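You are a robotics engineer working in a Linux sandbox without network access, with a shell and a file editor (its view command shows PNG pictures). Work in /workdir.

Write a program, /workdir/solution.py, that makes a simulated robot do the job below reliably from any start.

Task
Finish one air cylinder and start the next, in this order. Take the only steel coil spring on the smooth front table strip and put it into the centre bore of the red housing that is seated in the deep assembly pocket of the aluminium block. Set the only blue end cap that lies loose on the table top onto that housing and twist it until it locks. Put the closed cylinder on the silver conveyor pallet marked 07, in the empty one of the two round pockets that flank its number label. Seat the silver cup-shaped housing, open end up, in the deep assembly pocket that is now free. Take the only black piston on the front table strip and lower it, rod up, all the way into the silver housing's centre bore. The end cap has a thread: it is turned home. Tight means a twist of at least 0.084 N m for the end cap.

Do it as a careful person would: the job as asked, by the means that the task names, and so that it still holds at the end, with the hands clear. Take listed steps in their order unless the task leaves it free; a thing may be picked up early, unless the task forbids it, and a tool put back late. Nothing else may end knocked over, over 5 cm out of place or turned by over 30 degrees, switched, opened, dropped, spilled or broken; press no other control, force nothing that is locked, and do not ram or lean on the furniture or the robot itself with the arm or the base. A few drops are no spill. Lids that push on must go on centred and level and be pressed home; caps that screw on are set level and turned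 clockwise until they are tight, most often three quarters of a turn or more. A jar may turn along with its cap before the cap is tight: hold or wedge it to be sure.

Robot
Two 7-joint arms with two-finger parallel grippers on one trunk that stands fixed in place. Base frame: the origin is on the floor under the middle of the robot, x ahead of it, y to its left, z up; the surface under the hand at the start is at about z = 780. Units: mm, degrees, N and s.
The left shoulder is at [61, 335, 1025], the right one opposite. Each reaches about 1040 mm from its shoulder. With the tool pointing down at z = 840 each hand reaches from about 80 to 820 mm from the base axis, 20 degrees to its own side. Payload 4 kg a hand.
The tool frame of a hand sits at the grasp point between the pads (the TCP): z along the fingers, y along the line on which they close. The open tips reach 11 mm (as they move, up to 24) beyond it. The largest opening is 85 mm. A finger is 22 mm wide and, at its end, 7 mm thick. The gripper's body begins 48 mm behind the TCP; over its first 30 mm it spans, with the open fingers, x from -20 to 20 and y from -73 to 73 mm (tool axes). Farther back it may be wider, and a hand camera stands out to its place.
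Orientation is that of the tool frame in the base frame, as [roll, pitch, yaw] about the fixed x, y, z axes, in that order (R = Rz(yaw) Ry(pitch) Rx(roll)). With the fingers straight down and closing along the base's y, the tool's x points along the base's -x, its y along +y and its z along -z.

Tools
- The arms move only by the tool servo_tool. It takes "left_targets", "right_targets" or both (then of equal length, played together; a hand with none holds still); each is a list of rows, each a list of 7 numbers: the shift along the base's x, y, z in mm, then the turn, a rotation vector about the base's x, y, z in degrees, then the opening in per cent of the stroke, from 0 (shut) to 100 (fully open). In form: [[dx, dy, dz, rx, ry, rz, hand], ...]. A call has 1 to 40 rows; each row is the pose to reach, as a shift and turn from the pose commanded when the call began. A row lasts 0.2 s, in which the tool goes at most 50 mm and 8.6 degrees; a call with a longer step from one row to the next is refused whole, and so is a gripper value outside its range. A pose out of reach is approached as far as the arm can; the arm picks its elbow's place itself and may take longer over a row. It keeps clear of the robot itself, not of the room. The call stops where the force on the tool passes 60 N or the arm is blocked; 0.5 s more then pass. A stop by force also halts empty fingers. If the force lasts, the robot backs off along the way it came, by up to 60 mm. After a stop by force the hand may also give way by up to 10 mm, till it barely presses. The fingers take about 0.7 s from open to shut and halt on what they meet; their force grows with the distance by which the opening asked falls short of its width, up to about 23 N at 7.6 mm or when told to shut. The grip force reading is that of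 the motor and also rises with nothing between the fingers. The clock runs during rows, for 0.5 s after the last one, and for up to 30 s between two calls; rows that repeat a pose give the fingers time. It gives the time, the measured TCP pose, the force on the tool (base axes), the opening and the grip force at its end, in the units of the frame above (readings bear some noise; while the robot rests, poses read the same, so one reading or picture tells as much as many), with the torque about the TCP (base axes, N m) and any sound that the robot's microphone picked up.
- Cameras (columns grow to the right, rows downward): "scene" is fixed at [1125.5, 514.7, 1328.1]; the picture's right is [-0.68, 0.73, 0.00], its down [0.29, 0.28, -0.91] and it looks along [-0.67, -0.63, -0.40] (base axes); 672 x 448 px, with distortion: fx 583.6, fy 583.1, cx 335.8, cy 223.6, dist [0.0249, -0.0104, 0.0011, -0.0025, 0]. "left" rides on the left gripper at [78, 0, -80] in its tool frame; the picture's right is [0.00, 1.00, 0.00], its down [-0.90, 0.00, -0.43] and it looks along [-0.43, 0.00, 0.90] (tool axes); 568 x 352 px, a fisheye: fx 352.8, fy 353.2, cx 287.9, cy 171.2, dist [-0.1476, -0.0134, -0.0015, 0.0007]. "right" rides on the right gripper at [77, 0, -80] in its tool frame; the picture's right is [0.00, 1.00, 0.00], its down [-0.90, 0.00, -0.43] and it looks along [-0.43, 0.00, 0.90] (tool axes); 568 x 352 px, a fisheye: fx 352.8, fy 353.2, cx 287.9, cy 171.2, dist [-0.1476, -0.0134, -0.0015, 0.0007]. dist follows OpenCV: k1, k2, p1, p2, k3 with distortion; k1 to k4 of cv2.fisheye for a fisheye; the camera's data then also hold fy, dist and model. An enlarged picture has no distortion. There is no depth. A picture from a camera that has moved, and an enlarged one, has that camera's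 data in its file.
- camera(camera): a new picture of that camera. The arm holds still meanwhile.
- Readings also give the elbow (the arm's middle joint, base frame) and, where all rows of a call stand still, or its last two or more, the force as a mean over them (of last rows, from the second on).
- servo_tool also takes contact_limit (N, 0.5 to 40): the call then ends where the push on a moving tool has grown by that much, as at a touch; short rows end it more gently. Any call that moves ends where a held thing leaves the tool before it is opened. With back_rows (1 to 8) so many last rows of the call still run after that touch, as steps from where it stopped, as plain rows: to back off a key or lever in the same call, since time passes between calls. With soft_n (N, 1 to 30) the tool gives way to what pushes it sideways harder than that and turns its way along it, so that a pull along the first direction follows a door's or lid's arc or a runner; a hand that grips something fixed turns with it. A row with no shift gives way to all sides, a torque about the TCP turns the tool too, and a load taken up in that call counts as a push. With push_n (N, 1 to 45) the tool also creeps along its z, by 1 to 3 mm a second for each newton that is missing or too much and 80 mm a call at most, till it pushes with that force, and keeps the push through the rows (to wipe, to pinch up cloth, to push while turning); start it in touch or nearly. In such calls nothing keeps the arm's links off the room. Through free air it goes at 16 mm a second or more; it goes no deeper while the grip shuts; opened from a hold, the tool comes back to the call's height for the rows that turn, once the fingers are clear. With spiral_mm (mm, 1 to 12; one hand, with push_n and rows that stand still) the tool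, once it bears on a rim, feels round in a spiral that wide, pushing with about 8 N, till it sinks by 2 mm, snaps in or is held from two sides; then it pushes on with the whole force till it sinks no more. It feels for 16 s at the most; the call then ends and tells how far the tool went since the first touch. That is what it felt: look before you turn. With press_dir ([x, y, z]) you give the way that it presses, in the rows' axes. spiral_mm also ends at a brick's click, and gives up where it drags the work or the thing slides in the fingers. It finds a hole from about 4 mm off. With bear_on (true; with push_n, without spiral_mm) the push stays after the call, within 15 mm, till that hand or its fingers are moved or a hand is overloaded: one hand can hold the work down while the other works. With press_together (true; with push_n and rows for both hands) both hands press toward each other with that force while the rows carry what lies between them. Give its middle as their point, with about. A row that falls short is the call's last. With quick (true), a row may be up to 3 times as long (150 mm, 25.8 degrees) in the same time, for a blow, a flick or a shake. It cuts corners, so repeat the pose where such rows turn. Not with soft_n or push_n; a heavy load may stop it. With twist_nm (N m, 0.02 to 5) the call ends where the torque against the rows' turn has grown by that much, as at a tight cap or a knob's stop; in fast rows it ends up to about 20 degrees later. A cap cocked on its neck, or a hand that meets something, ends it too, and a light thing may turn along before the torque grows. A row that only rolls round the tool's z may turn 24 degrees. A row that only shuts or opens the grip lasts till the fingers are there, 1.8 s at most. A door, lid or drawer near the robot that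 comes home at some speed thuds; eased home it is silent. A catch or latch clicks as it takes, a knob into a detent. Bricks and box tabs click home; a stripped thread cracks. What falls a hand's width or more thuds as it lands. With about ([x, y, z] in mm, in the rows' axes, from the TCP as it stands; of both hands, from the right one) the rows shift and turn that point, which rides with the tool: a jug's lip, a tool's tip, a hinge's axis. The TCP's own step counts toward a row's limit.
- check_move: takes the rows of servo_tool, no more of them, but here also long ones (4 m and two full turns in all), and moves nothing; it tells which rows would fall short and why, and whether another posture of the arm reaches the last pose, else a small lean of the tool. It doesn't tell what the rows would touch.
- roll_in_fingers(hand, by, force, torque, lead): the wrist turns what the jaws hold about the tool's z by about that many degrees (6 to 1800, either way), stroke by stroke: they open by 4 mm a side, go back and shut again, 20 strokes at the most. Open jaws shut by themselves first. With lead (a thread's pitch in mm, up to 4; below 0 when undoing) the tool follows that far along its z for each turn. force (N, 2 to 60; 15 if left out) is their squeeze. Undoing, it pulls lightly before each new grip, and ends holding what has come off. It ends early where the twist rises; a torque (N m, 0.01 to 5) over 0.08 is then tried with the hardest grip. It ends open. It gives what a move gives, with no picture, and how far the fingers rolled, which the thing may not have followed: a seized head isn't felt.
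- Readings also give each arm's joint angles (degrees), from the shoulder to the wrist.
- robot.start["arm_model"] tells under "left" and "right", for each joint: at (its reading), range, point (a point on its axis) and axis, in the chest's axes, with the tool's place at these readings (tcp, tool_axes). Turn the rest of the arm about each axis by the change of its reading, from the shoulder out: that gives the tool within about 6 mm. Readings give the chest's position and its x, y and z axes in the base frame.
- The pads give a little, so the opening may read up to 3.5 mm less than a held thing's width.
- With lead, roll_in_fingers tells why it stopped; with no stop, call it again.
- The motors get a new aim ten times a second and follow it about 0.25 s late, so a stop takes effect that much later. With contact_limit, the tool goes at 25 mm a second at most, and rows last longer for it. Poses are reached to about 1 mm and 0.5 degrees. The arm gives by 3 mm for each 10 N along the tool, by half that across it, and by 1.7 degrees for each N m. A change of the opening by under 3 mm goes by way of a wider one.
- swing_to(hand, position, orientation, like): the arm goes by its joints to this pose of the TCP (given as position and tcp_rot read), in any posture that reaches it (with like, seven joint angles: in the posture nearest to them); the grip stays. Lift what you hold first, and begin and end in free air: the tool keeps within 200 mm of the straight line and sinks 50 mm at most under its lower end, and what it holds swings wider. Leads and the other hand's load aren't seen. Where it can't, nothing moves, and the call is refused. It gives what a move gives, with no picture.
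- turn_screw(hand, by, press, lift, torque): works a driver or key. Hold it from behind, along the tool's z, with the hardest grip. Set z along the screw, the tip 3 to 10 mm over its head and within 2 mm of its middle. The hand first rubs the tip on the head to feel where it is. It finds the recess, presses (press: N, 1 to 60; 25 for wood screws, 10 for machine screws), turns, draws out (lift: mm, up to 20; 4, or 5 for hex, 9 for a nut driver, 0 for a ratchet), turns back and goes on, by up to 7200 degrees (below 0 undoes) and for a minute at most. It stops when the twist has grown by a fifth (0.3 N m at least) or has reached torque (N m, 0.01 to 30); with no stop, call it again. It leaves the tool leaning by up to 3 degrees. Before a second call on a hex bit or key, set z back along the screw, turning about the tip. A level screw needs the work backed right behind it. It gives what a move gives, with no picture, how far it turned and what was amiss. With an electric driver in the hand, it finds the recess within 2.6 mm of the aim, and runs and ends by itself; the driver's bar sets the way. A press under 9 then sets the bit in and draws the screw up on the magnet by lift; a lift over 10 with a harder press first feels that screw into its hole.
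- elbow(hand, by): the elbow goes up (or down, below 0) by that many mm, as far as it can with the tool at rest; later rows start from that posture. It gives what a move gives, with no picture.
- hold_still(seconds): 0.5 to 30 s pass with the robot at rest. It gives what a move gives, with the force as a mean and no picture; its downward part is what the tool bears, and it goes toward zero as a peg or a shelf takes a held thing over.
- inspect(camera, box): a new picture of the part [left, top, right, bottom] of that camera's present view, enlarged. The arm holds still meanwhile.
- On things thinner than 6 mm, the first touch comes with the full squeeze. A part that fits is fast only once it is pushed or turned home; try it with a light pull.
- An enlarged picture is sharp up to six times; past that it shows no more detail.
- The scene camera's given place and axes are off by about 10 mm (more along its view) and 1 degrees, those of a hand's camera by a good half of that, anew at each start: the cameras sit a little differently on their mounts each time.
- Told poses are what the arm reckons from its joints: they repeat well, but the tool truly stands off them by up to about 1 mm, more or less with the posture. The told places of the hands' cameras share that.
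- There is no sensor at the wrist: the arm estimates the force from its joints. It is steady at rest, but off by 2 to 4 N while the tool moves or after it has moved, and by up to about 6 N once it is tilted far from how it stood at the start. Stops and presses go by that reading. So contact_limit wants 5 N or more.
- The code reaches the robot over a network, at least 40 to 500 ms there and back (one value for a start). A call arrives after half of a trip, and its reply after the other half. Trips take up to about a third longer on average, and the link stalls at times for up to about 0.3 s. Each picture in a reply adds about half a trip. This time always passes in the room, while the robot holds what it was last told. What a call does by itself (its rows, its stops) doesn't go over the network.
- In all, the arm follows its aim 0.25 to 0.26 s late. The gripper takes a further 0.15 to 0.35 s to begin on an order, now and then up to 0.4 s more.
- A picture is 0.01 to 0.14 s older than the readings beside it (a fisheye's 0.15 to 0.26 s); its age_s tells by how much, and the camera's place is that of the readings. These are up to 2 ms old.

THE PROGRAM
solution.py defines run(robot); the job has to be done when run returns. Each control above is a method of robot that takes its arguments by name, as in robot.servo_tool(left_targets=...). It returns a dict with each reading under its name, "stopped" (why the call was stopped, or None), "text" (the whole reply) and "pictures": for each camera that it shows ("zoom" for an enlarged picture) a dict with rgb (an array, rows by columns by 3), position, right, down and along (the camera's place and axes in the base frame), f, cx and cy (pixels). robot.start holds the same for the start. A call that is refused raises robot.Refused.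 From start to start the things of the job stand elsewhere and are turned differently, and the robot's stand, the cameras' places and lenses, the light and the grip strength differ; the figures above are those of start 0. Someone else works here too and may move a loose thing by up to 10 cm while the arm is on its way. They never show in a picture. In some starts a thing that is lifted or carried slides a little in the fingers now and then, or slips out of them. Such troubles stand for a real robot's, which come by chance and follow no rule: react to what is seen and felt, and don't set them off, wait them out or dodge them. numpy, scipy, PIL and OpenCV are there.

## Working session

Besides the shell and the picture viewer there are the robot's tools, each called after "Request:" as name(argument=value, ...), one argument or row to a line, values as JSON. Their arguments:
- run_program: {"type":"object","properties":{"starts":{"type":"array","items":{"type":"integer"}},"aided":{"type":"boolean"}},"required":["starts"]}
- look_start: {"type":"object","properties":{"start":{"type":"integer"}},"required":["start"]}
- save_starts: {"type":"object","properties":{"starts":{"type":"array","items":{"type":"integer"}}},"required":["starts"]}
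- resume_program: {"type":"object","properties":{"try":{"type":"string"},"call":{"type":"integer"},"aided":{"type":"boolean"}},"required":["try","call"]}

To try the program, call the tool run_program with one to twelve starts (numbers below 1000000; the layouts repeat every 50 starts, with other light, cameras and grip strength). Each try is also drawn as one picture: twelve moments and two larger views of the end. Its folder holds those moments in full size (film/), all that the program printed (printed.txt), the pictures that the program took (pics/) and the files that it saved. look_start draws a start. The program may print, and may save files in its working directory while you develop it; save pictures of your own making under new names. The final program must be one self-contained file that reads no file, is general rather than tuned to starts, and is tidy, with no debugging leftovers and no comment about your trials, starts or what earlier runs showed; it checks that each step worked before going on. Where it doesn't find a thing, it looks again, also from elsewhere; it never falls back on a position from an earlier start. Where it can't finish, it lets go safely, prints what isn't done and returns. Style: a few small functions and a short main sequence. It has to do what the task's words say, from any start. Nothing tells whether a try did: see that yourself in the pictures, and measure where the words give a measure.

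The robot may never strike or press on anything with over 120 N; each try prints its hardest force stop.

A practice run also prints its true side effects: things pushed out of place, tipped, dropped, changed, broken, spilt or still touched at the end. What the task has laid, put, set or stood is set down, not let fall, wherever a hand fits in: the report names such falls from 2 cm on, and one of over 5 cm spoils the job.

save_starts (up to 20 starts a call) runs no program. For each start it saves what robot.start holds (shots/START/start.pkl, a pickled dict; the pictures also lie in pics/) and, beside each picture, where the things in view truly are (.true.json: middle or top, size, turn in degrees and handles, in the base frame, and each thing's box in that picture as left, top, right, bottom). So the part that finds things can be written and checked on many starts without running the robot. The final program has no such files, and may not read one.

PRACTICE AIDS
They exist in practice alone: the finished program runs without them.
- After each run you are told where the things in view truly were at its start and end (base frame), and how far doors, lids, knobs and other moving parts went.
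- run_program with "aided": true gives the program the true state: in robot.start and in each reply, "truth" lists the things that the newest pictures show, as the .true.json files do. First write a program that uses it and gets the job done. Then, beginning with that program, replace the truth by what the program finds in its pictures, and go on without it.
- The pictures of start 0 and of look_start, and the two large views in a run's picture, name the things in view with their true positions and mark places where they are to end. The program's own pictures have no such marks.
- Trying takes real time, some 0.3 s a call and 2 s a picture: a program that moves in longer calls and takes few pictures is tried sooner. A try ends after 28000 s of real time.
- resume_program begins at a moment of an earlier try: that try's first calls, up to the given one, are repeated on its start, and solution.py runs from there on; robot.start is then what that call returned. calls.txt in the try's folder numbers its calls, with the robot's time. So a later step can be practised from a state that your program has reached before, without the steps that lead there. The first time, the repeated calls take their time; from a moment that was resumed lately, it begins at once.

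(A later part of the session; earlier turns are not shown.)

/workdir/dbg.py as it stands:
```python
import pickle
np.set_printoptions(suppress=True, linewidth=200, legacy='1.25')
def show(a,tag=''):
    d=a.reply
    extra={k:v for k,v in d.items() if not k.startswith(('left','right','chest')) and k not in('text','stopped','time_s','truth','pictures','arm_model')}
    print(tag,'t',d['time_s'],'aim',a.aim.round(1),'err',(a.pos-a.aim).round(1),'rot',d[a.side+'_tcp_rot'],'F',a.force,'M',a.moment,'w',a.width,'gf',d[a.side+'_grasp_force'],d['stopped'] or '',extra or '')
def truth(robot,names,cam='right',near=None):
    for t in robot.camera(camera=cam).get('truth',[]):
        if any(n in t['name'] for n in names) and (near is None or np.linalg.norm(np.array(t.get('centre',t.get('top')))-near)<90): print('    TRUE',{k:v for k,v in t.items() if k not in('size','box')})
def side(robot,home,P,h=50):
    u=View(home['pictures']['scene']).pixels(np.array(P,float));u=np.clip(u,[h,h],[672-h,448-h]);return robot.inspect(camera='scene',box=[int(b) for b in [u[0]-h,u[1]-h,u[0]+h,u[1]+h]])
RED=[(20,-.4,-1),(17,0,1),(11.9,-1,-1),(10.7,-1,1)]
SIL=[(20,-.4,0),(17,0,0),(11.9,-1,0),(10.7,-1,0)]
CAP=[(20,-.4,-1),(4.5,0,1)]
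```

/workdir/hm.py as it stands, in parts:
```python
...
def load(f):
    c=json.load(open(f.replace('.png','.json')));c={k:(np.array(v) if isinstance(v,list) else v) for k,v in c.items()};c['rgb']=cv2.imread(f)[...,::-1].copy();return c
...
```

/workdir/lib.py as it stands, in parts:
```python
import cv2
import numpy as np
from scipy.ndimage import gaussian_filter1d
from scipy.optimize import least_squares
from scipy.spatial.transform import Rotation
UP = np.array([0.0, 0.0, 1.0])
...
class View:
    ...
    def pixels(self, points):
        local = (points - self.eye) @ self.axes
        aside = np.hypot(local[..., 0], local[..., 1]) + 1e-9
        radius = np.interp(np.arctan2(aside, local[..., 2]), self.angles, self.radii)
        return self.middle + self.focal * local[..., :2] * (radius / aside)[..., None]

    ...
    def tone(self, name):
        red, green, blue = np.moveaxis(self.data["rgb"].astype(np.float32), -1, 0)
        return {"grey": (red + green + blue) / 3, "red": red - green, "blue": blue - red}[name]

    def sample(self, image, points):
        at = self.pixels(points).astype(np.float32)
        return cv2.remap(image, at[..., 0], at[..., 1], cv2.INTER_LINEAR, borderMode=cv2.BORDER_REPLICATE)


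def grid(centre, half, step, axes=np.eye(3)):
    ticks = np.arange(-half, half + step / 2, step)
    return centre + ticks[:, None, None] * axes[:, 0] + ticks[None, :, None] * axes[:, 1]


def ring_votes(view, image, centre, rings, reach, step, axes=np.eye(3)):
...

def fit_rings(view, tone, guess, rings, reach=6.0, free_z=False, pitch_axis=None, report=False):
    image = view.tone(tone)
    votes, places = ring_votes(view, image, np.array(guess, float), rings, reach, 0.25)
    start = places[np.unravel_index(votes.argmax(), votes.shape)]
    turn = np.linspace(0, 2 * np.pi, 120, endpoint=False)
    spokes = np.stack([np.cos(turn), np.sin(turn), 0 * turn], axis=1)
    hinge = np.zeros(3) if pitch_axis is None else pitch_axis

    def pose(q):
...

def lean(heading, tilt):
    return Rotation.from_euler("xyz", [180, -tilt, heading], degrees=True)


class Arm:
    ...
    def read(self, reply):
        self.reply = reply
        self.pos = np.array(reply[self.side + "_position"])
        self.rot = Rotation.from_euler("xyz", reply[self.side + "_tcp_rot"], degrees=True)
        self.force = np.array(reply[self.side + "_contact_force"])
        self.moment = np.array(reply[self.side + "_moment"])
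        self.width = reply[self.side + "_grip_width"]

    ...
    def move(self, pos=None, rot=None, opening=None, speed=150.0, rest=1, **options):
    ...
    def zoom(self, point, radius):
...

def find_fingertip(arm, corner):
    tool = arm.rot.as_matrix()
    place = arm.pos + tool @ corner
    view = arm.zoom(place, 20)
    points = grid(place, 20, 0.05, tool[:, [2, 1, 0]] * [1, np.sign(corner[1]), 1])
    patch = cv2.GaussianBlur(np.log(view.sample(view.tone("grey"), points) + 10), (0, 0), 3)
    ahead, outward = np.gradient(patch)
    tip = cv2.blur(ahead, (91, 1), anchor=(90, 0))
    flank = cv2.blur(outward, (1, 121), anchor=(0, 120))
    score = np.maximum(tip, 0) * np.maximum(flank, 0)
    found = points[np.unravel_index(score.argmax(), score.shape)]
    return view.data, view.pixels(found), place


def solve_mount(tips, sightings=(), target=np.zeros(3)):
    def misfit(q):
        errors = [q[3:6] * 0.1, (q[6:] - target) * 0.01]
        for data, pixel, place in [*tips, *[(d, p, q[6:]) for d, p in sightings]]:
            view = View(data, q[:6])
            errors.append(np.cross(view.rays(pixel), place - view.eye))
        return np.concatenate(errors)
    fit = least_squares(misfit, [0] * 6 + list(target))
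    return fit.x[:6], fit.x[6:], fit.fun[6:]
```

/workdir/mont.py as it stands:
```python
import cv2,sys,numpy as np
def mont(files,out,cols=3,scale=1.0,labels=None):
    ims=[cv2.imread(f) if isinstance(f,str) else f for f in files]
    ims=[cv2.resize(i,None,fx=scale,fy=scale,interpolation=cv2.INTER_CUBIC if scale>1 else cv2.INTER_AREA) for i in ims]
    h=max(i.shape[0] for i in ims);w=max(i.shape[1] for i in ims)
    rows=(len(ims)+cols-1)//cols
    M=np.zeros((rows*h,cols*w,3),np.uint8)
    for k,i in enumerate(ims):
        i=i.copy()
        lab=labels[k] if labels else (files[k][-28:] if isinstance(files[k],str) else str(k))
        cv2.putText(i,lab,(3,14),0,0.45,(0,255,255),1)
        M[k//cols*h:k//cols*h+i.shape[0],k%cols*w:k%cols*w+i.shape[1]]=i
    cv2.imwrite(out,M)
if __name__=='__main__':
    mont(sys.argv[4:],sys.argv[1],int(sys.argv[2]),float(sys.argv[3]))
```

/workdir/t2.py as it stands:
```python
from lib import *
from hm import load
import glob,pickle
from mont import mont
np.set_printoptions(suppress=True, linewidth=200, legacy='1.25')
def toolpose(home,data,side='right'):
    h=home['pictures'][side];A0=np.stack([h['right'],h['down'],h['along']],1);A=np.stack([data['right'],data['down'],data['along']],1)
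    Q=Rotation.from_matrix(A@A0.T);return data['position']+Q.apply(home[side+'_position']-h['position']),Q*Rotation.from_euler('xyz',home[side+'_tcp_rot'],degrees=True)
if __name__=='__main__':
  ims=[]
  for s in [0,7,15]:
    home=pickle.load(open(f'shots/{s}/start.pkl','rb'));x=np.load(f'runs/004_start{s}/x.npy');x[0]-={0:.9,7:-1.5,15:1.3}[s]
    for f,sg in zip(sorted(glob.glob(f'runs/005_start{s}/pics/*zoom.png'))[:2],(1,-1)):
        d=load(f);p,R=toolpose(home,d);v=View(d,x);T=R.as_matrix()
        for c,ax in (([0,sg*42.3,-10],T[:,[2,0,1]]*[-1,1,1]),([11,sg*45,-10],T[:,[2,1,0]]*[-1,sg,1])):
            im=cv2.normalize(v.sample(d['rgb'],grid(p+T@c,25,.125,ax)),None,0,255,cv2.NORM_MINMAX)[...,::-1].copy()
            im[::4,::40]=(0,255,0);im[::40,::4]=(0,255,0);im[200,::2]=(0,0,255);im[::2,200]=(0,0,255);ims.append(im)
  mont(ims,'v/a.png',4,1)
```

View /workdir/v/a.png

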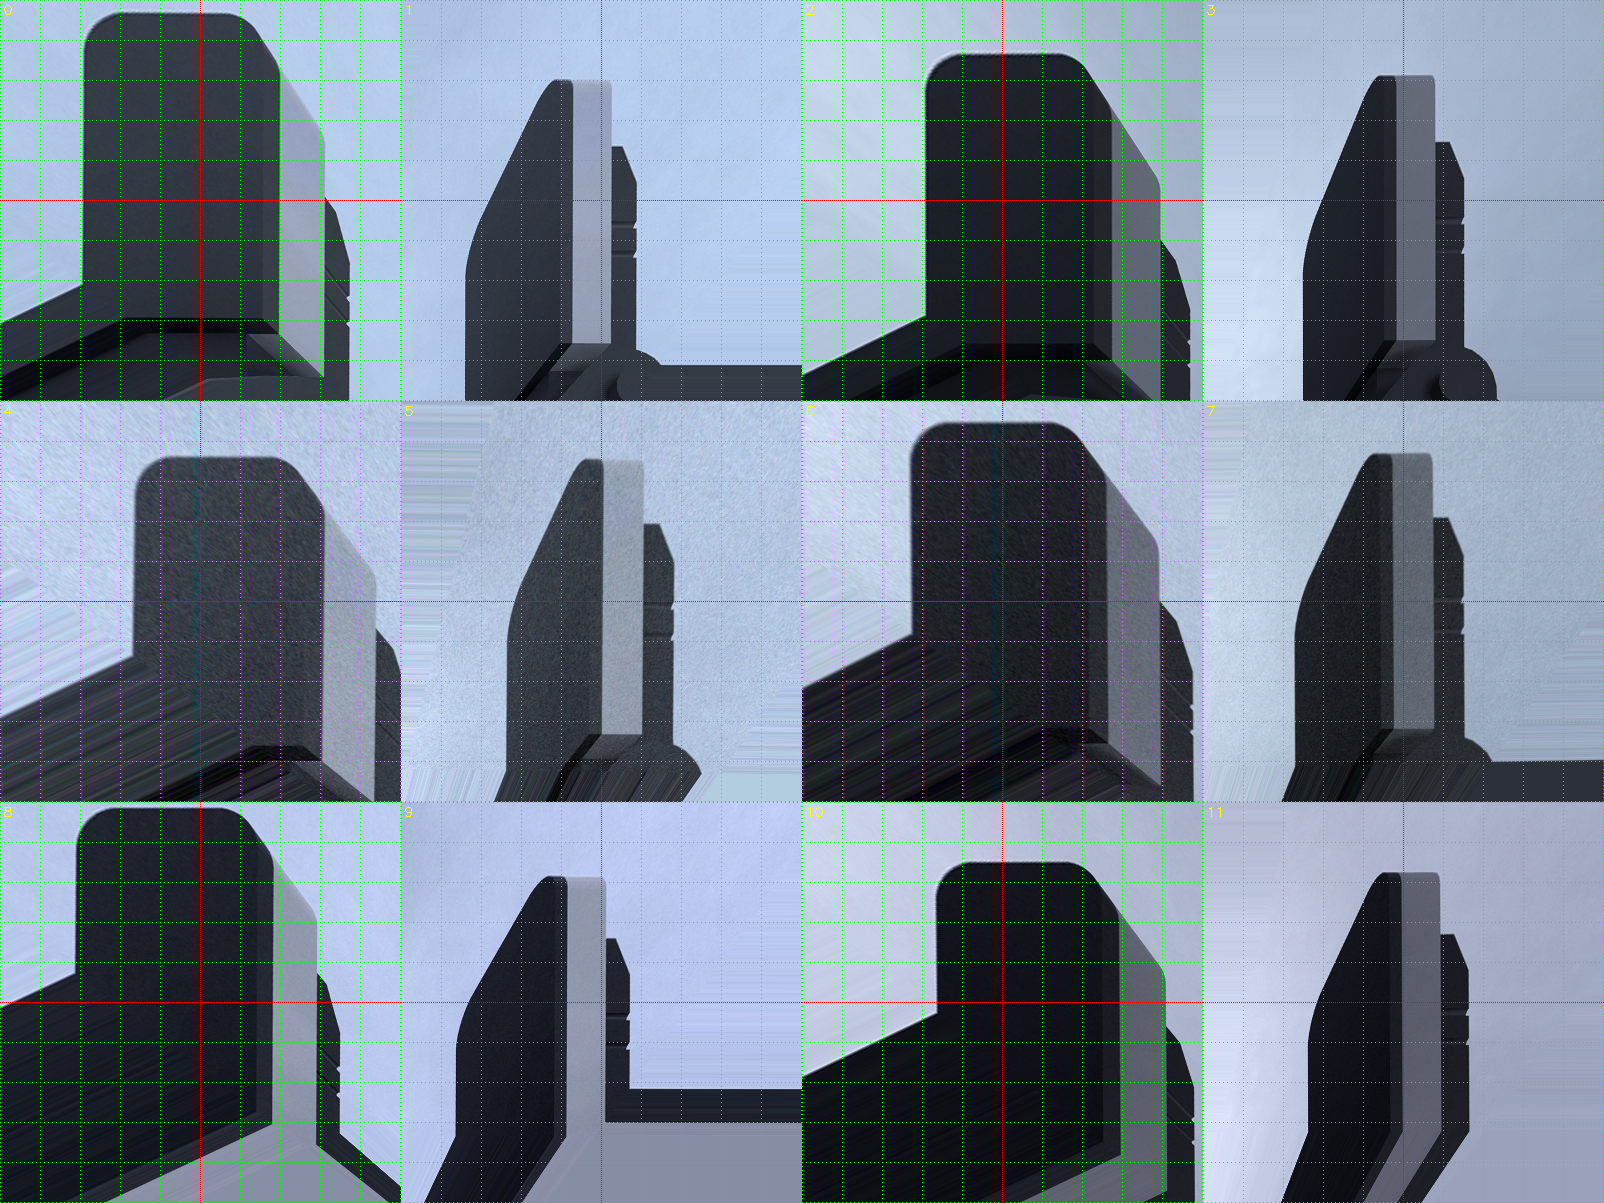

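```bash
cd /workdir; python3 - <<'E'
s=open('lib.py').read()
i=s.index('def find_fingertip');j=s.index('def solve_mount')
s=s[:i]+'''def tip_reach(opening):
    return 24.0 - 57.15 * (1 - np.sqrt(1 - (opening / 114.3 - 0.094) ** 2))


def find_pad(view, pos, rot, opening, side):
    end = tip_reach(opening) - PADZ
    arc = np.radians(np.arange(0, 91, 15))
    half = [(6.5 + 4.5 * np.cos(a), end - 4.5 + 4.5 * np.sin(a)) for a in arc] + [(11.0, end - 37.0)]
    corners = [(sx * x, side * (opening / 2 + PADY + y), z) for x, z in half for sx in (1, -1) for y in (0.0, 1.5)]
    place = pos + rot.apply([0.0, side * opening / 2, end - 5.0])
    outline = view.pixels(pos + rot.apply(corners)) - view.pixels(place)
    anchor = np.ceil(-outline.min(axis=0)).astype(int) + 2
    mask = np.zeros(np.ceil(outline.max(axis=0) + anchor + 3).astype(int)[::-1] * 4, np.uint8)
    cv2.fillConvexPoly(mask, cv2.convexHull(np.round((outline + anchor) * 4 + 1.5).astype(np.int32)), 255)
    mask = cv2.resize(mask, None, fx=0.25, fy=0.25, interpolation=cv2.INTER_AREA).astype(np.float32)
    bend = cv2.Laplacian(cv2.GaussianBlur(np.log(view.tone("grey") + 40), (0, 0), 1.5), cv2.CV_32F)
    score = cv2.filter2D(bend, -1, mask, anchor=tuple(map(int, anchor)), borderType=cv2.BORDER_CONSTANT)
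    return view.data, np.array(cv2.minMaxLoc(score)[3], float), place
PADY=-0.2;PADZ=2.0

'''+s[j:]
open('lib.py','w').write(s)
E
cat > t3.py <<'E'
from t2 import *
RED=[(20,-.4,-1),(17,0,1),(12.3,-1,-1),(10.7,-1,1)]
SIL=[(20,-.4,0),(17,0,0),(12.3,-1,0),(10.7,-1,0)]
CAP=[(20,-.4,-1),(4.8,0,1)]
for s in [0,7,15]:
    home=pickle.load(open(f'shots/{s}/start.pkl','rb'));x=np.load(f'runs/004_start{s}/x.npy');print(s,x.round(2))
    B,_=pickle.load(open(f'runs/004_start{s}/d.pkl','rb'));C=B+[-107,-68,-19];H=B+[0,0,25]
    ds=[load(f) for f in sorted(glob.glob(f'runs/005_start{s}/pics/*zoom.png'))]
    for k,w in((2,40),(0,85.1)):
        m=np.zeros(6)
        for it in range(3):
            tips=[find_pad(View(d,m),*toolpose(home,d),w,sg) for d,sg in zip(ds[k:k+2],(1,-1))]
            m=solve_mount(tips)[0]
        print(w,m.round(2))
    fit_rings(View(ds[5],m),'blue',C,CAP,free_z=True,report=True)
    sg=[]
    for d in ds[6:]:
        v=View(d,m);c,_,_=fit_rings(v,'red',H,RED,free_z=True,report=True);sg.append((d,v.pixels(c)))
    m,P,e=solve_mount(tips,sg,H);print(m.round(2),P.round(2),abs(e).max().round(2))
E
python3 t3.py
```

```text
0 [-2.98  8.27 -0.1  -0.22 -0.32  0.14]
40 [-3.68  8.58  1.   -0.01  1.14  6.81]
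85.1 [-3.46  8.54 -3.31  0.   -0.04 -0.18]
   rings [(20.0, 0.93), (4.46, 0.98)] vote 0.96 [ 687.49 -221.2   789.82] 0.0
   rings [(20.08, 0.87), (16.56, 0.85), (12.28, 1.0), (10.22, 0.91)] vote 0.87 [ 794.62 -153.05  832.87] 0.0
   rings [(20.16, 0.4), (16.76, 0.36), (12.28, 0.28), (10.68, 0.8)] vote 0.86 [ 794.61 -153.15  832.87] 0.0
   rings [(20.03, 0.66), (16.82, 0.25), (12.16, 0.16), (10.55, 0.57)] vote 0.53 [ 794.   -153.1   834.07] 0.0
   rings [(20.04, 1.0), (16.56, 0.66), (12.2, 0.97), (10.26, 0.71)] vote 0.91 [ 794.12 -152.96  833.79] 0.0
[-3.23  7.98 -3.2  -0.29 -0.13 -0.11] [ 793.97 -153.02  833.08] 0.05
7 [-0.61 -0.25 -0.72 -0.32  0.91  0.28]
40 [ 1.73  1.77 -1.16 -0.    0.05  0.24]
85.1 [ 1.81  2.   -2.18 -0.    0.05  0.18]
   rings [(20.0, 0.98), (4.46, 1.0)] vote 0.94 [ 685.35 -268.72  789.55] 0.0
   rings [(20.04, 1.0), (16.58, 0.66), (12.22, 1.0), (10.2, 0.77)] vote 0.88 [ 792.74 -199.82  834.28] 0.0
   rings [(20.26, 0.6), (16.77, 0.28), (12.31, 0.38), (10.64, 0.72)] vote 0.83 [ 792.68 -201.01  831.65] 0.0
   rings [(20.2, 0.46), (16.79, 0.38), (12.27, 0.44), (10.64, 0.71)] vote 0.74 [ 792.56 -200.47  833.07] 0.0
   rings [(20.04, 1.0), (16.52, 0.68), (12.24, 0.98), (10.2, 0.72)] vote 0.86 [ 791.89 -201.03  833.53] 0.0
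[ 0.24  1.05 -1.94 -0.48  0.75  0.13] [ 791.66 -201.2   832.99] 0.12
15 [-3.66  3.59 13.19  0.29 -0.06  0.19]
40 [-3.29  3.6  10.8   0.01 -0.46 -2.04]
85.1 [-3.36  3.24  9.97  0.   -0.06 -0.21]
   rings [(20.0, 1.0), (4.46, 1.0)] vote 0.97 [ 737.45 -172.1   790.2 ] 0.0
   rings [(20.04, 1.0), (16.62, 0.63), (12.24, 1.0), (10.2, 0.87)] vote 0.91 [ 844.08 -104.24  834.01] 0.0
   rings [(20.12, 0.53), (16.8, 0.37), (12.26, 0.22), (10.64, 0.84)] vote 0.85 [ 844.98 -104.32  832.99] 0.0
   rings [(20.02, 1.0), (16.8, 0.44), (12.13, 0.28), (10.54, 0.62)] vote 0.82 [ 844.34 -104.04  833.04] 0.0
   rings [(20.04, 1.0), (16.53, 0.58), (12.22, 0.98), (10.22, 0.65)] vote 0.91 [ 844.4  -104.19  833.75] 0.0
[-3.05  3.62  9.83  0.23 -0.17 -0.04] [ 844.64 -104.26  834.02] 0.19
```

```bash
cd /workdir; sed -i 's/^PADY=-0.2;PADZ=2.0/PADY=-0.45;PADZ=0.0/' lib.py; cat > t3.py <<'E'
from t2 import *
for s in [0,15]:
    home=pickle.load(open(f'shots/{s}/start.pkl','rb'))
    B,_=pickle.load(open(f'runs/004_start{s}/d.pkl','rb'));C=B+[-107,-68,-19];H=B+[0,0,25]
    ds=[load(f) for f in sorted(glob.glob(f'runs/005_start{s}/pics/*zoom.png'))]
    m=np.zeros(6)
    for it in range(3):
        tips=[find_pad(View(d,m),*toolpose(home,d),85.1,sg) for d,sg in zip(ds[:2],(1,-1))]
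        m=solve_mount(tips)[0]
    for rise in (0,-1.5,-2.5):
        RED=[(20,-.4,-1),(16.5,0,1),(12.2,rise,-1),(10.2,rise,1)];print(rise)
        for d in ds[7:9]: fit_rings(View(d,m),'red',H,RED,free_z=True,report=True)
    fit_rings(View(ds[4],m),'grey',{0:[420,-165,805],15:[456,-101,805]}[s],[(a,b,0) for a,b,c in RED],free_z=True,report=True)
E
python3 t3.py
```

```text
0
   rings [(20.16, 0.09), (16.21, 0.21), (12.2, 0.96), (10.32, 0.46)] vote 0.79 [ 795.85 -150.11  828.93] 0.0
   rings [(20.32, 0.12), (16.21, 0.25), (12.18, 0.65), (10.28, 0.33)] vote 0.51 [ 793.68 -151.16  830.08] 0.0
-1.5
   rings [(19.92, 0.41), (16.46, 0.38), (12.2, 0.96), (10.32, 0.45)] vote 0.86 [ 795.84 -150.11  830.46] 0.0
   rings [(19.98, 0.5), (16.52, 0.26), (12.18, 0.66), (10.28, 0.33)] vote 0.54 [ 793.69 -151.18  831.65] 0.0
-2.5
   rings [(19.98, 0.99), (16.75, 0.33), (12.33, 0.37), (10.24, 0.5)] vote 0.86 [ 796.25 -150.5   829.69] 0.0
   rings [(19.75, 0.48), (16.71, 0.24), (12.21, 0.66), (10.31, 0.33)] vote 0.54 [ 793.92 -150.94  831.8 ] 0.0
   rings [(19.83, 0.23), (16.61, 0.29), (11.94, 0.23), (10.61, 0.47)] vote 0.61 [ 421.37 -164.44  803.09] 0.0
0
   rings [(19.84, 0.15), (16.2, 0.22), (11.99, 0.2), (10.3, 0.55)] vote 0.81 [ 844.64 -103.21  833.3 ] 0.0
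   rings [(19.92, 0.42), (16.52, 0.52), (12.07, 0.22), (10.35, 0.27)] vote 0.77 [ 844.65 -104.55  831.64] 0.0
-1.5
   rings [(19.92, 0.35), (16.48, 0.41), (12.2, 0.95), (10.32, 0.44)] vote 0.87 [ 845.05 -103.89  832.25] 0.0
   rings [(19.9, 0.41), (16.5, 0.53), (12.18, 0.88), (10.3, 0.48)] vote 0.82 [ 844.62 -104.59  831.73] 0.0
-2.5
   rings [(19.98, 0.98), (16.74, 0.35), (12.34, 0.33), (10.26, 0.5)] vote 0.86 [ 845.46 -104.27  831.53] 0.0
   rings [(19.84, 0.7), (16.72, 0.35), (12.22, 0.86), (10.32, 0.51)] vote 0.83 [ 844.76 -104.47  832.22] 0.0
   rings [(19.99, 0.42), (16.78, 0.16), (12.04, 0.48), (10.69, 0.62)] vote 0.63 [ 456.86 -102.7   803.4 ] 0.0
```

```bash
cd /workdir; cat >> t3.py <<'E'
ims=[]
for d,c in((ds[7],[845.05,-103.89,832.25]),(ds[4],[456.86,-102.7,804.8])):
    v=View(d,m);im=cv2.normalize(v.sample(d['rgb'],grid(np.array(c),24,.07)),None,0,255,cv2.NORM_MINMAX)[...,::-1].copy()
    for r in (20,16.5,12.2,10.2):
        for a in np.arange(0,6.28,.1): cv2.circle(im,(int(round((24+r*np.cos(a))/.07)),int(round((24+r*np.sin(a))/.07))),1,(0,255,0),-1)
    ims.append(im)
mont(ims,'v/a.png',2,1)
E
python3 t3.py >/dev/null
```

```text
(no output)
```

View /workdir/v/a.png

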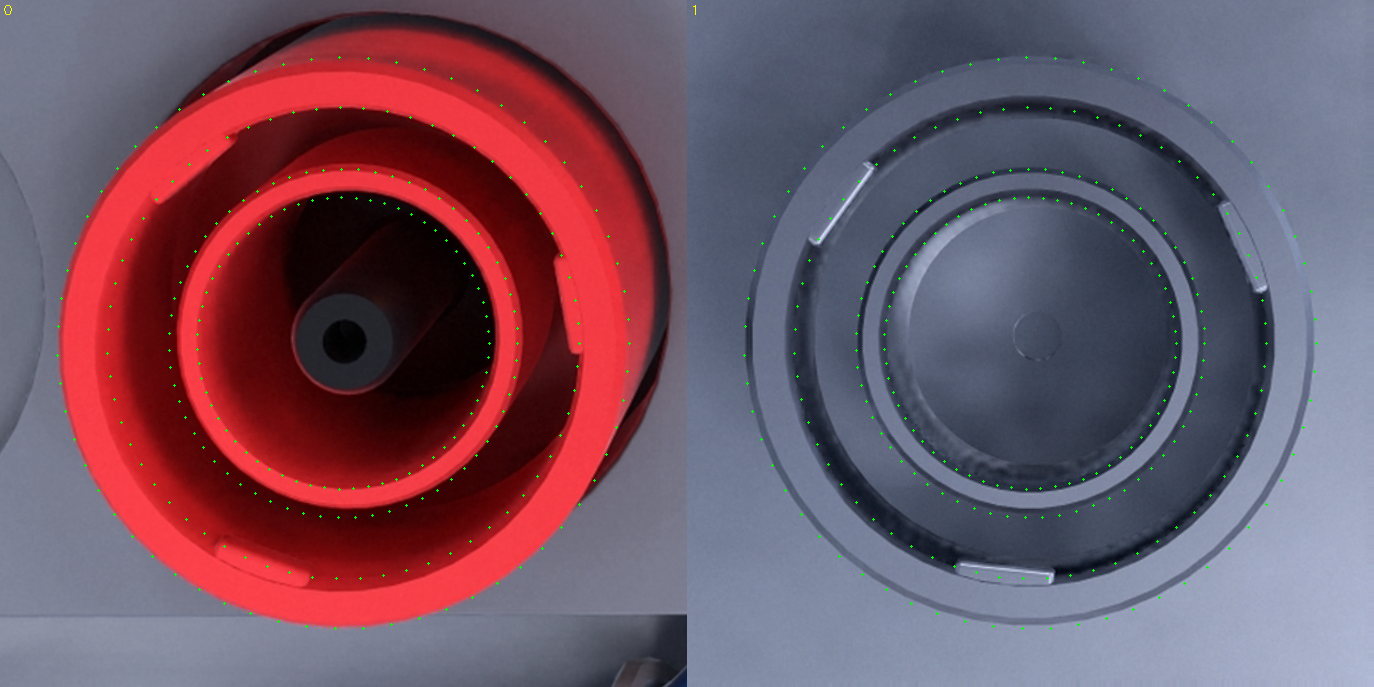

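```bash
cd /workdir; python3 - <<'E'
s=open('lib.py').read()
i=s.index('def fit_rings');j=s.index('def lean')
s=s[:i]+'''Fit = namedtuple("Fit", "centre pitch quality")


def fit_rings(view, tone, guess, rings, reach=6.0, depth=0.0, hinge=None, report=False):
    image = view.tone(tone)
    guess = np.array(guess, float)
    seeds = []
    for rise in np.linspace(-depth, depth, 2 * int(depth / 3) + 3)[1:-1]:
        votes, places = ring_votes(view, image, guess + rise * UP, rings, reach, 0.25)
        seeds.append((votes.max(), places[np.unravel_index(votes.argmax(), votes.shape)]))
    start = max(seeds, key=lambda seed: seed[0])[1]
    sight = (view.eye - start) / (view.eye - start)[2]
    turn = np.linspace(0, 2 * np.pi, 150, endpoint=False)
    spokes = np.stack([np.cos(turn), np.sin(turn), 0 * turn], axis=1)
    radius, rise, sign = np.array(rings).T[:, :, None]
    edge = radius[..., None] * spokes + rise[..., None] * UP
    spread = np.diag([1.0, 1.0, 5.0, 15.0])[:, [True, True, depth > 0, hinge is not None]]

    def centre(q):
        return start + [q[0], q[1], 0.0] + q[2] * sight

    def contrast(q, across):
        axes = np.eye(3) if hinge is None else cv2.Rodrigues(np.radians(q[3]) * hinge)[0]
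        return (view.sample(smooth, centre(q) + (edge + across) @ axes.T)
                - view.sample(smooth, centre(q) + (edge - across) @ axes.T))

    def cost(q):
        step = contrast(q, width * spokes)
        return -np.mean(np.where(sign, sign * step, abs(step)) / np.sqrt(abs(step) + 3))

    q = np.zeros(4)
    for width in (0.3, 0.1, 0.1):
        smooth = cv2.GaussianBlur(image, (0, 0), 0.8 * width * view.focal[0] / np.linalg.norm(start - view.eye))
        q = min((np.array([q[0], q[1], d, q[3]]) for d in np.arange(-depth, depth + 0.1, 0.25)), key=cost)
        first = np.linalg.pinv(spread) @ q
        simplex = first + np.vstack([0 * first, np.eye(len(first)) * width])
        q = spread @ minimize(lambda v: cost(spread @ v), first, method="Nelder-Mead",
                              options={"initial_simplex": simplex, "xatol": 0.005, "fatol": 1.0}).x
    step, stray = contrast(q, width * spokes), contrast(q, width * np.cross(UP, spokes))
    quality = np.mean(np.where(sign, sign * step, abs(step) - abs(stray)) / (abs(step) + abs(stray) + 1.5))
    if report:
        print('   rings', tone, centre(q).round(2), q[3].round(1), 'q', quality.round(2))
    return Fit(centre(q), q[3], quality)


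'''+s[j:]
s=s.replace('import cv2\n','from collections import namedtuple\n\nimport cv2\n').replace('import least_squares','import least_squares, minimize')
s+='''
RED=[(20,-.5,-1),(16.55,-.5,1),(12.22,-1.9,-1),(10.22,-1.9,1),(17.05,0,1),(11.85,-1.5,-1),(10.65,-1.5,1),(19.5,0,-1)]
SIL=[(a,b,0) for a,b,c in RED]
CAP=[(20,-.5,-1),(4.46,-.5,1)]
'''
open('lib.py','w').write(s)
s=open('dbg.py').read();open('dbg.py','w').write(s[:s.index('RED=')])
E
cat > t3.py <<'E'
from t2 import *
import time
for s in [0,7,15]:
    home=pickle.load(open(f'shots/{s}/start.pkl','rb'))
    B,_=pickle.load(open(f'runs/004_start{s}/d.pkl','rb'));C=B+[-107,-68,-19];H=B+[0,0,25]
    ds=[load(f) for f in sorted(glob.glob(f'runs/005_start{s}/pics/*zoom.png'))]
    m=np.zeros(6)
    for it in range(3):
        tips=[find_pad(View(d,m),*toolpose(home,d),85.1,sg) for d,sg in zip(ds[:2],(1,-1))]
        m=solve_mount(tips)[0]
    t=time.time();sg=[]
    for d in ds[6:]:
        v=View(d,m);c=fit_rings(v,'red',H,RED,depth=4,report=True)[0];sg.append((d,v.pixels(c)))
    m,P,e=solve_mount(tips,sg,H);print(m.round(2),P.round(2),abs(e).max().round(2),time.time()-t)
    fit_rings(View(ds[5],m),'blue',C,CAP,depth=4,report=True)
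    if s!=7:fit_rings(View(ds[4],m),'grey',{0:[420,-165,805],15:[456,-101,805]}[s],SIL,depth=4,report=True)
E
python3 t3.py
```

```text
   rings red [ 795.71 -151.12  831.16] 0.0 q 0.79
   rings red [ 796.01 -150.2   830.62] 0.0 q 0.8
   rings red [ 794.   -150.87  831.25] 0.0 q 0.56
   rings red [ 795.32 -151.47  830.71] 0.0 q 0.82
[-3.29  6.57  0.86 -0.27 -0.44 -0.51] [ 795.18 -151.61  829.26] 0.47 1.4354805946350098
   rings blue [ 688.39 -220.1   785.65] 0.0 q 0.91
   rings grey [ 420.68 -165.23  802.74] 0.0 q 0.67
   rings red [ 793.35 -199.92  833.83] 0.0 q 0.79
   rings red [ 792.51 -200.63  831.98] 0.0 q 0.75
   rings red [ 792.54 -201.26  833.38] 0.0 q 0.7
   rings red [ 792.52 -201.07  832.22] 0.0 q 0.76
[ 0.22  0.43  0.54 -0.49  0.78  0.12] [ 792.25 -201.23  831.03] 0.09 1.4374399185180664
   rings blue [ 685.4  -269.3   786.96] 0.0 q 0.91
   rings red [ 844.85 -104.25  833.43] 0.0 q 0.84
   rings red [ 845.25 -104.03  832.31] 0.0 q 0.8
   rings red [ 844.9  -104.35  831.53] 0.0 q 0.82
   rings red [ 845.2  -104.21  832.13] 0.0 q 0.83
[-3.07  2.82 12.27  0.24 -0.14 -0.02] [ 845.43 -104.31  831.86] 0.2 1.518094778060913
   rings blue [ 738.5  -172.17  788.07] 0.0 q 0.94
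   rings grey [ 456.91 -102.75  805.08] 0.0 q 0.67
```

```bash
cd /workdir; cat > t4.py <<'E'
from t2 import *
from scipy.ndimage import map_coordinates as mc
def outline(v,p,R,w,side,P):
    hw,rho,th,py,dz40=P;end=tip_reach(w)+(dz40 if w<50 else 0)
    arc=np.radians(np.arange(0,91,10));half=[(hw-rho+rho*np.cos(a),end-rho+rho*np.sin(a)) for a in arc]+[(hw,end-37.)]
    c=[(sx*x,side*(w/2+py+y),z) for x,z in half for sx in(1,-1) for y in(0,th)]
    h=cv2.convexHull(v.pixels(p+R.apply(c)).astype('f4'),returnPoints=False)[:,0];return v.pixels(p+R.apply(c))[h]
def sdist(h,pts):
    e=np.roll(h,-1,0)-h;n=np.stack([e[:,1],-e[:,0]],1)/np.linalg.norm(e,axis=1)[:,None];return ((pts[:,None]-h)*n).sum(-1).max(1)
data=[];M=[]
for s in [0,7,15]:
    home=pickle.load(open(f'shots/{s}/start.pkl','rb'))
    ds=[load(f) for f in sorted(glob.glob(f'runs/005_start{s}/pics/*zoom.png'))[:4]]
    M.append({0:[-3.23,7.2,-.8,-.29,-.13,-.11],7:[.22,.43,.54,-.49,.78,.12],15:[-3.07,2.82,12.27,.24,-.14,-.02]}[s])
    data+= [(len(M)-1,d,*toolpose(home,d),w,sg) for d,w,sg in zip(ds,(85.1,85.1,40,40),(1,-1,1,-1))]
M=np.array(M);P=np.array([11,4.5,1.5,-.45,0])
for it in range(3):
    E=[]
    for k,d,p,R,w,sg in data:
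        v=View(d,M[k]);h=outline(v,p,R,w,sg,P);g=cv2.GaussianBlur(v.tone('grey'),(0,0),1);pts=[]
        for a,b in zip(h,np.roll(h,-1,0)):
            L=np.linalg.norm(b-a);n=np.array([b[1]-a[1],a[0]-b[0]])/L
            for t in np.arange(0,L,5):
                c=a+(b-a)*t/L
                if c[1]>h[:,1].min()+150: continue
                r=np.arange(-7,7,.1);q=c+r[:,None]*n;pr=gaussian_filter1d(mc(g,[q[:,1],q[:,0]],order=1),7,order=1);pts.append(q[pr.argmax()])
        E.append(np.array(pts))
    def f(x): return np.concatenate([sdist(outline(View(d,np.r_[x[5+4*k:8+4*k],M[k,3:5],x[8+4*k]]),p,R,w,sg,x[:5]),e) for (k,d,p,R,w,sg),e in zip(data,E)])
    r=least_squares(f,np.r_[P,M[:,[0,1,2,5]].ravel()],loss='cauchy',f_scale=.5,diff_step=1e-4);P=r.x[:5];M[:,[0,1,2,5]]=r.x[5:].reshape(3,4)
    print(P.round(2),np.median(abs(r.fun)).round(2),np.percentile(abs(r.fun),95).round(2))
print(M.round(2))
E
python3 t4.py
```

```text
[10.93  4.85  1.61  0.07 -0.26] 0.29 1.84
[10.99  4.94  1.58  0.08 -0.32] 0.29 2.68
[10.98  4.94  1.58  0.08 -0.32] 0.3 2.65
[[-3.28  7.12 -2.25 -0.29 -0.13 -0.15]
 [ 0.11  0.06 -1.04 -0.49  0.78 -0.01]
 [-3.12  2.52 10.87  0.24 -0.14 -0.02]]
```

```bash
cd /workdir; python3 - <<'E'
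s=open('lib.py').read()
s=s.replace('PADY=-0.45;PADZ=0.0\n','').replace(' - PADZ','').replace(' + PADY','').replace('24.0 - 57.15 *','24.3 - 55.5 *').replace('(6.5 + 4.5 * np.cos(a), end - 4.5 + 4.5 * np.sin(a))','(6 + 5 * np.cos(a), end - 5 + 5 * np.sin(a))').replace('for y in (0.0, 1.5)','for y in (0.0, 1.6)')
open('lib.py','w').write(s)
E
python3 t3.py | grep -v 'rings red'
cat > ex5.py <<'E'
def calib(R):
    vs=[R.zoom(R.pos+R.rot.apply([0,s*42,10]),20) for s in(1,-1)]
    for it in range(3):
        tips=[find_pad(View(v.data,R.mount),R.pos,R.rot,R.width,s) for v,s in zip(vs,(1,-1))];R.mount=solve_mount(tips)[0]
    print('mount',R.mount.round(2));return tips
def over(R,P,h,off=(0,0),rot=None):
    rot=rot or R.aim_rot
    R.move(P+[*off,h]-rot.apply([77,0,-80]),rot,rest=2)
def corner(R,w,rot=None): return (rot or R.aim_rot).apply([-11,0,tip_reach(w)])
def fine(R,p,n=3):
    for k in range(n):
        e=p-R.pos
        if np.abs(e).max()<.3: break
        R.move(R.aim+e*.7)
def run(robot):
    R=Arm(robot,'right');L=Arm(robot,'left');R.home=L.home=home=robot.start
    T={t['name']:np.array(t.get('centre',t.get('top'))) for t in robot.start['truth']}
    B=T['deep assembly pocket'];C=B+[-107,-68,-19];H=B+[0,0,25];S=T['coil spring']*[1,1,0]+[0,0,797]
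    L.move([350,300,1200])
    R.move([450,-200,1050],lean(90,0))
    R.move([B[0]-350,B[1]+50,880],lean(0,15))
    tips=calib(R)
    R.move(R.aim+[50,0,70],lean(0,25));over(R,H,220);over(R,H,170);H=fit_rings(R.zoom(H,28),'red',H,RED,depth=4,report=True).centre
    over(R,H,220);over(R,S,250);R.move(opening=28);over(R,S,150)
    S=fit_rings(R.zoom(S,18),'grey',S,[(7.5,-1,0),(6.6,-1,0),(7.5,-8,0),(6.6,-8,0),(6.6,-16,0)],report=True).centre
    g=S+[-4,0,-10]-corner(R,15);R.move(g+[0,0,15]);R.move(g,speed=30);fine(R,g);show(R,'at spring');side(robot,home,S,35)
    R.move(opening=11,rest=4);show(R,'grip');R.move(R.aim+[0,0,30],speed=60);show(R);R.zoom(S+[0,0,30],22);side(robot,home,S+[0,0,30],35)
    R.move(R.aim+[0,0,90]);t=g+H-S;R.move([t[0],t[1],R.aim[2]]);t[2]=H[2]+1.5-corner(R,15)[2]
    R.move(t+[0,0,12]);fine(R,t+[0,0,12]);R.zoom(H,25);R.move(R.aim-[0,0,12],speed=20);show(R,'in');side(robot,home,H,35)
    R.move(opening=22,rest=4);R.move(R.aim+[0,0,30]);over(R,H,160);R.zoom(H,25);truth(robot,['spring'],near=H)
    over(R,C,215);R.move(opening=52);over(R,C,170);C=fit_rings(R.zoom(C,28),'blue',C,CAP,depth=4,report=True).centre
    g=C+[-4,0,-7]-corner(R,40);R.move(g+[0,0,50]);R.move(g+[0,0,10],speed=60);R.move(g,speed=20);fine(R,g);show(R,'at cap');side(robot,home,C,60)
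    R.move(opening=30,rest=4);show(R,'grip');R.move(R.aim+[0,0,70],speed=60);show(R)
    y=R.rot.apply([0,1,0]);f=fit_rings(R.zoom(C+[0,0,70],28),'blue',C+[0,0,70],CAP,depth=4,hinge=y,report=True);off=f.centre-R.pos;print('off',off,C-g)
    t=H+[0,0,12]-off;R.move([t[0],t[1],R.aim[2]]);R.move(t,speed=30);fine(R,t);side(robot,home,H,35);show(R)
    for k in range(12):
        R.move(R.aim-[0,0,1],rest=2);print('top-rim',(R.pos+off-H).round(1),R.force)
        if R.force[2]>8: break
    fit_rings(R.zoom(H,28),'blue',R.pos+off,CAP,depth=4,hinge=y,report=True);side(robot,home,H,35);truth(robot,['cap','housing','spring'],near=H)
    pickle.dump((R.mount,R.aim,R.aim_rot,R.opening,H,off),open('st.pkl','wb'));print(R.mount.tolist(),R.aim.tolist(),H.tolist(),off.tolist())
E
cat lib.py dbg.py ex5.py > solution.py
```

```text
[-3.18  6.66 -1.31 -0.3  -0.16 -0.1 ] [ 795.16 -152.88  831.46] 0.08 1.425243854522705
   rings blue [ 688.36 -221.08  787.94] 0.0 q 0.91
   rings grey [ 420.65 -166.15  804.99] 0.0 q 0.66
[ 0.23 -0.16 -0.18 -0.49  0.78  0.12] [ 792.87 -201.25  831.77] 0.09 1.3948760032653809
   rings blue [ 686.   -269.32  787.7 ] 0.0 q 0.91
[-3.1   2.29 11.84  0.24 -0.14 -0.02] [ 845.96 -104.27  832.28] 0.2 1.3968572616577148
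   rings blue [ 739.02 -172.13  788.52] 0.0 q 0.94
   rings grey [ 457.44 -102.71  805.52] 0.0 q 0.67
```

Request:
run_program(
  starts=[4],
  aided=true,
)

```text
start 4: the program ran to its end; ended at 82 s after 67 calls; force stops 0; side effects: housing in block is still touched; cap is still touched; picture: runs/006_start4/film.png
truly, at the start (base frame, mm): coil spring middle [420.0, 13.0, 788.0], turned -90.0 degrees; housing in block top [794.0, -102.0, 810.0], turned -90.0 degrees; cylinder housing middle [794.0, -102.0, 819.0], turned -40.0 degrees; rear right pocket of pallet seven top [782.0, 263.0, 936.0], turned -90.0 degrees; cylinder housing middle [435.0, -112.0, 792.0], turned 157.0 degrees; deep assembly pocket top [794.0, -102.0, 807.0], turned -90.0 degrees; piston middle [420.0, -187.0, 790.0], turned -90.0 degrees; housing silver top [435.0, -112.0, 783.0], turned 46.0 degrees; cylinder housing middle [663.0, 263.0, 948.0], turned -35.0 degrees
truly, at the end (base frame, mm): coil spring middle [795.0, -102.0, 822.0], turned -99.0 degrees; housing in block top [795.0, -102.0, 810.0], turned -90.0 degrees; cylinder housing middle [795.0, -102.0, 819.0], turned -40.0 degrees; rear right pocket of pallet seven top [782.0, 263.0, 936.0], turned -90.0 degrees; cylinder housing middle [435.0, -112.0, 792.0], turned 157.0 degrees; deep assembly pocket top [794.0, -102.0, 807.0], turned -90.0 degrees; piston middle [420.0, -187.0, 790.0], turned -90.0 degrees; housing silver top [435.0, -112.0, 783.0], turned 46.0 degrees; end cap middle [795.0, -102.0, 832.0], turned -90.0 degrees; piston middle [795.0, -102.0, 820.0], turned -90.0 degrees; duct cover middle [747.0, -24.0, 809.0], turned -90.0 degrees; coil spring middle [834.0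, -282.0, 806.0], turned -90.0 degrees; spring slide middle [834.0, -325.0, 796.0], slid to 0.0 (shut 0.0, open 80.0); coil spring middle [834.0, -362.0, 813.0], turned -90.0 degrees; plate clamp knob middle [903.0, 136.0, 793.0], turned to 0.0 degrees (shut 0.0, open 360.0); duct cover middle [747.0, -375.0, 809.0], turned -90.0 degrees
truly, parts that move: spring slide slides from 0 (shut) to 80 (open) mm: 0 at the start, 0 to 0 on the way, 0 at the end; plate clamp knob turns from 0 (shut) to 360 (open) degrees: 0 at the start, 0 to 0 on the way, 0 at the end; outer left cupboard door turns from 0 (shut) to 100 (open) degrees: 0 at the start, 0 to 0 on the way, 0 at the end
4 -0.5  3.2] M [-0.1  -0.07 -0.09] w 14.8 gf 10.4  
 t 34.9 aim [415.9  13.1 843.8] err [-0.5  0.5  0.4] rot [-179.9, -25.0, 0.0] F [-2.1 -0.3 -1. ] M [-0.05 -0.29 -0.16] w 14.8 gf 10.2  
in t 46.4 aim [ 789.8 -102.6  861.4] err [-0.1  0.6  0.5] rot [-179.9, -25.0, 0.0] F [-1.  -1.5 -1.6] M [ 0.31 -0.21 -0.03] w 14.8 gf 9.7  
    TRUE {'name': 'coil spring', 'centre': [794.0, -102.0, 822.0], 'yaw': -99.0, 'tilt': 0, 'foot_top_z': [814.0, 831.0]}
   rings blue [ 687.72 -169.95  788.23] 0.0 q 0.94
at cap t 60.3 aim [ 684.2 -169.9  806.2] err [-0.3 -0.1 -0.1] rot [-179.9, -25.0, 0.0] F [ 0.5 -2.7  0.5] M [0.3  0.14 0.33] w 52.6 gf 0.1  
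grip t 62.4 aim [ 684.2 -169.9  806.2] err [-0.3 -0.1 -0.1] rot [-179.9, -25.0, 0.0] F [ 1.1 -2.8  0.5] M [0.28 0.19 0.31] w 40.0 gf 23.3  
 t 64.4 aim [ 684.2 -169.9  876.2] err [ 0.1 -0.4  0.1] rot [-179.9, -25.0, 0.0] F [ 0.  -1.5  0.1] M [ 0.07  0.06 -0.05] w 40.0 gf 23.3  
   rings blue [ 687.75 -169.98  857.26] -2.2 q 0.87
off [  3.45077903   0.32176792 -19.04434366] [  3.51890326   0.         -17.99650213]
 t 67.8 aim [ 791.  -102.8  864.2] err [-0.2  0.1  0.2] rot [-179.9, -25.0, 0.0] F [-1.5 -2.3 -0.1] M [ 0.23 -0.16  0.17] w 40.0 gf 23.3  
top-rim [-0.2  0.2 11.1] [-0.9 -1.9 -0.2]
top-rim [-0.1  0.4 10.1] [-1.6 -2.1  0.1]
top-rim [-0.2  0.1  8.8] [-1.6 -2.6 -0.5]
top-rim [0.1 0.2 8.3] [-1.6 -2.1  0.4]
top-rim [-0.2  0.3  7.4] [-0.9 -1.7  0.3]
top-rim [-0.   0.2  6.2] [-0.2 -1.5  0.2]
top-rim [0.1 0.3 5.9] [-0.1 -1.6  1. ]
top-rim [0.1 0.2 5.7] [-0.3 -0.5  1.6]
top-rim [-0.3  0.1  2.9] [-1.2  0.2 -0.7]
top-rim [-0.1  0.2  2.4] [-1.6  0.2  0.4]
top-rim [-0.1  0.2  2.4] [-1.5  0.2  2.4]
top-rim [0.2 0.2 2.4] [-1.7  0.2  3.5]
   rings blue [ 795.   -102.67  836.32] -0.7 q 0.84
    TRUE {'name': 'coil spring', 'centre': [794.0, -102.0, 822.0], 'yaw': -99.0, 'tilt': 0, 'foot_top_z': [814.0, 831.0]}
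    TRUE {'name': 'housing in block', 'top': [795.0, -102.0, 810.0], 'yaw': -90.0}
    TRUE {'name': 'cylinder housing', 'centre': [795.0, -102.0, 819.0], 'yaw': -40.0, 'tilt': 0, 'foot_top_z': [807.0, 832.0]}
    TRUE {'name': 'end cap', 'centre': [795.0, -102.0, 832.0], 'yaw': -90.0, 'tilt': 0, 'foot_top_z': [828.0, 836.0]}
[3.812158584580727, -0.5725727973709959, -2.5492795215756168, 0.0010046725956460167, 0.13718734562647258, 0.47648734925429037] [791.0356150787928, -102.75636771723977, 852.1832361879065] [794.486394112949, -102.43459980084553, 833.1388925231521] [3.4507790341561986, 0.3217679163942364, -19.044343664754365]
```

```bash
cd /workdir; head -5 runs/006_start4/printed.txt; python3 mont.py v/a.png 5 0.55 $(ls runs/006_start4/pics/*zoom.png | tail -n +4)
```

```text
mount [ 3.81 -0.57 -2.55  0.    0.14  0.48]
   rings red [ 794.49 -102.43  833.14] 0.0 q 0.83
   rings grey [420.13  13.25 797.  ] 0.0 q 0.54
at spring t 31.5 aim [415.9  13.1 813.8] err [-0.4  0.5  0.4] rot [-179.9, -25.0, 0.0] F [-1.2  0.1  1. ] M [-0.2   0.   -0.08] w 28.1 gf 0.1  
grip t 33.5 aim [415.9  13.1 813.8] err [-0.4  0.8  0.5] rot [-179.9, -25.0, 0.0] F [-1.4 -0.5  3.2] M [-0.1  -0.07 -0.09] w 14.8 gf 10.4  
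```

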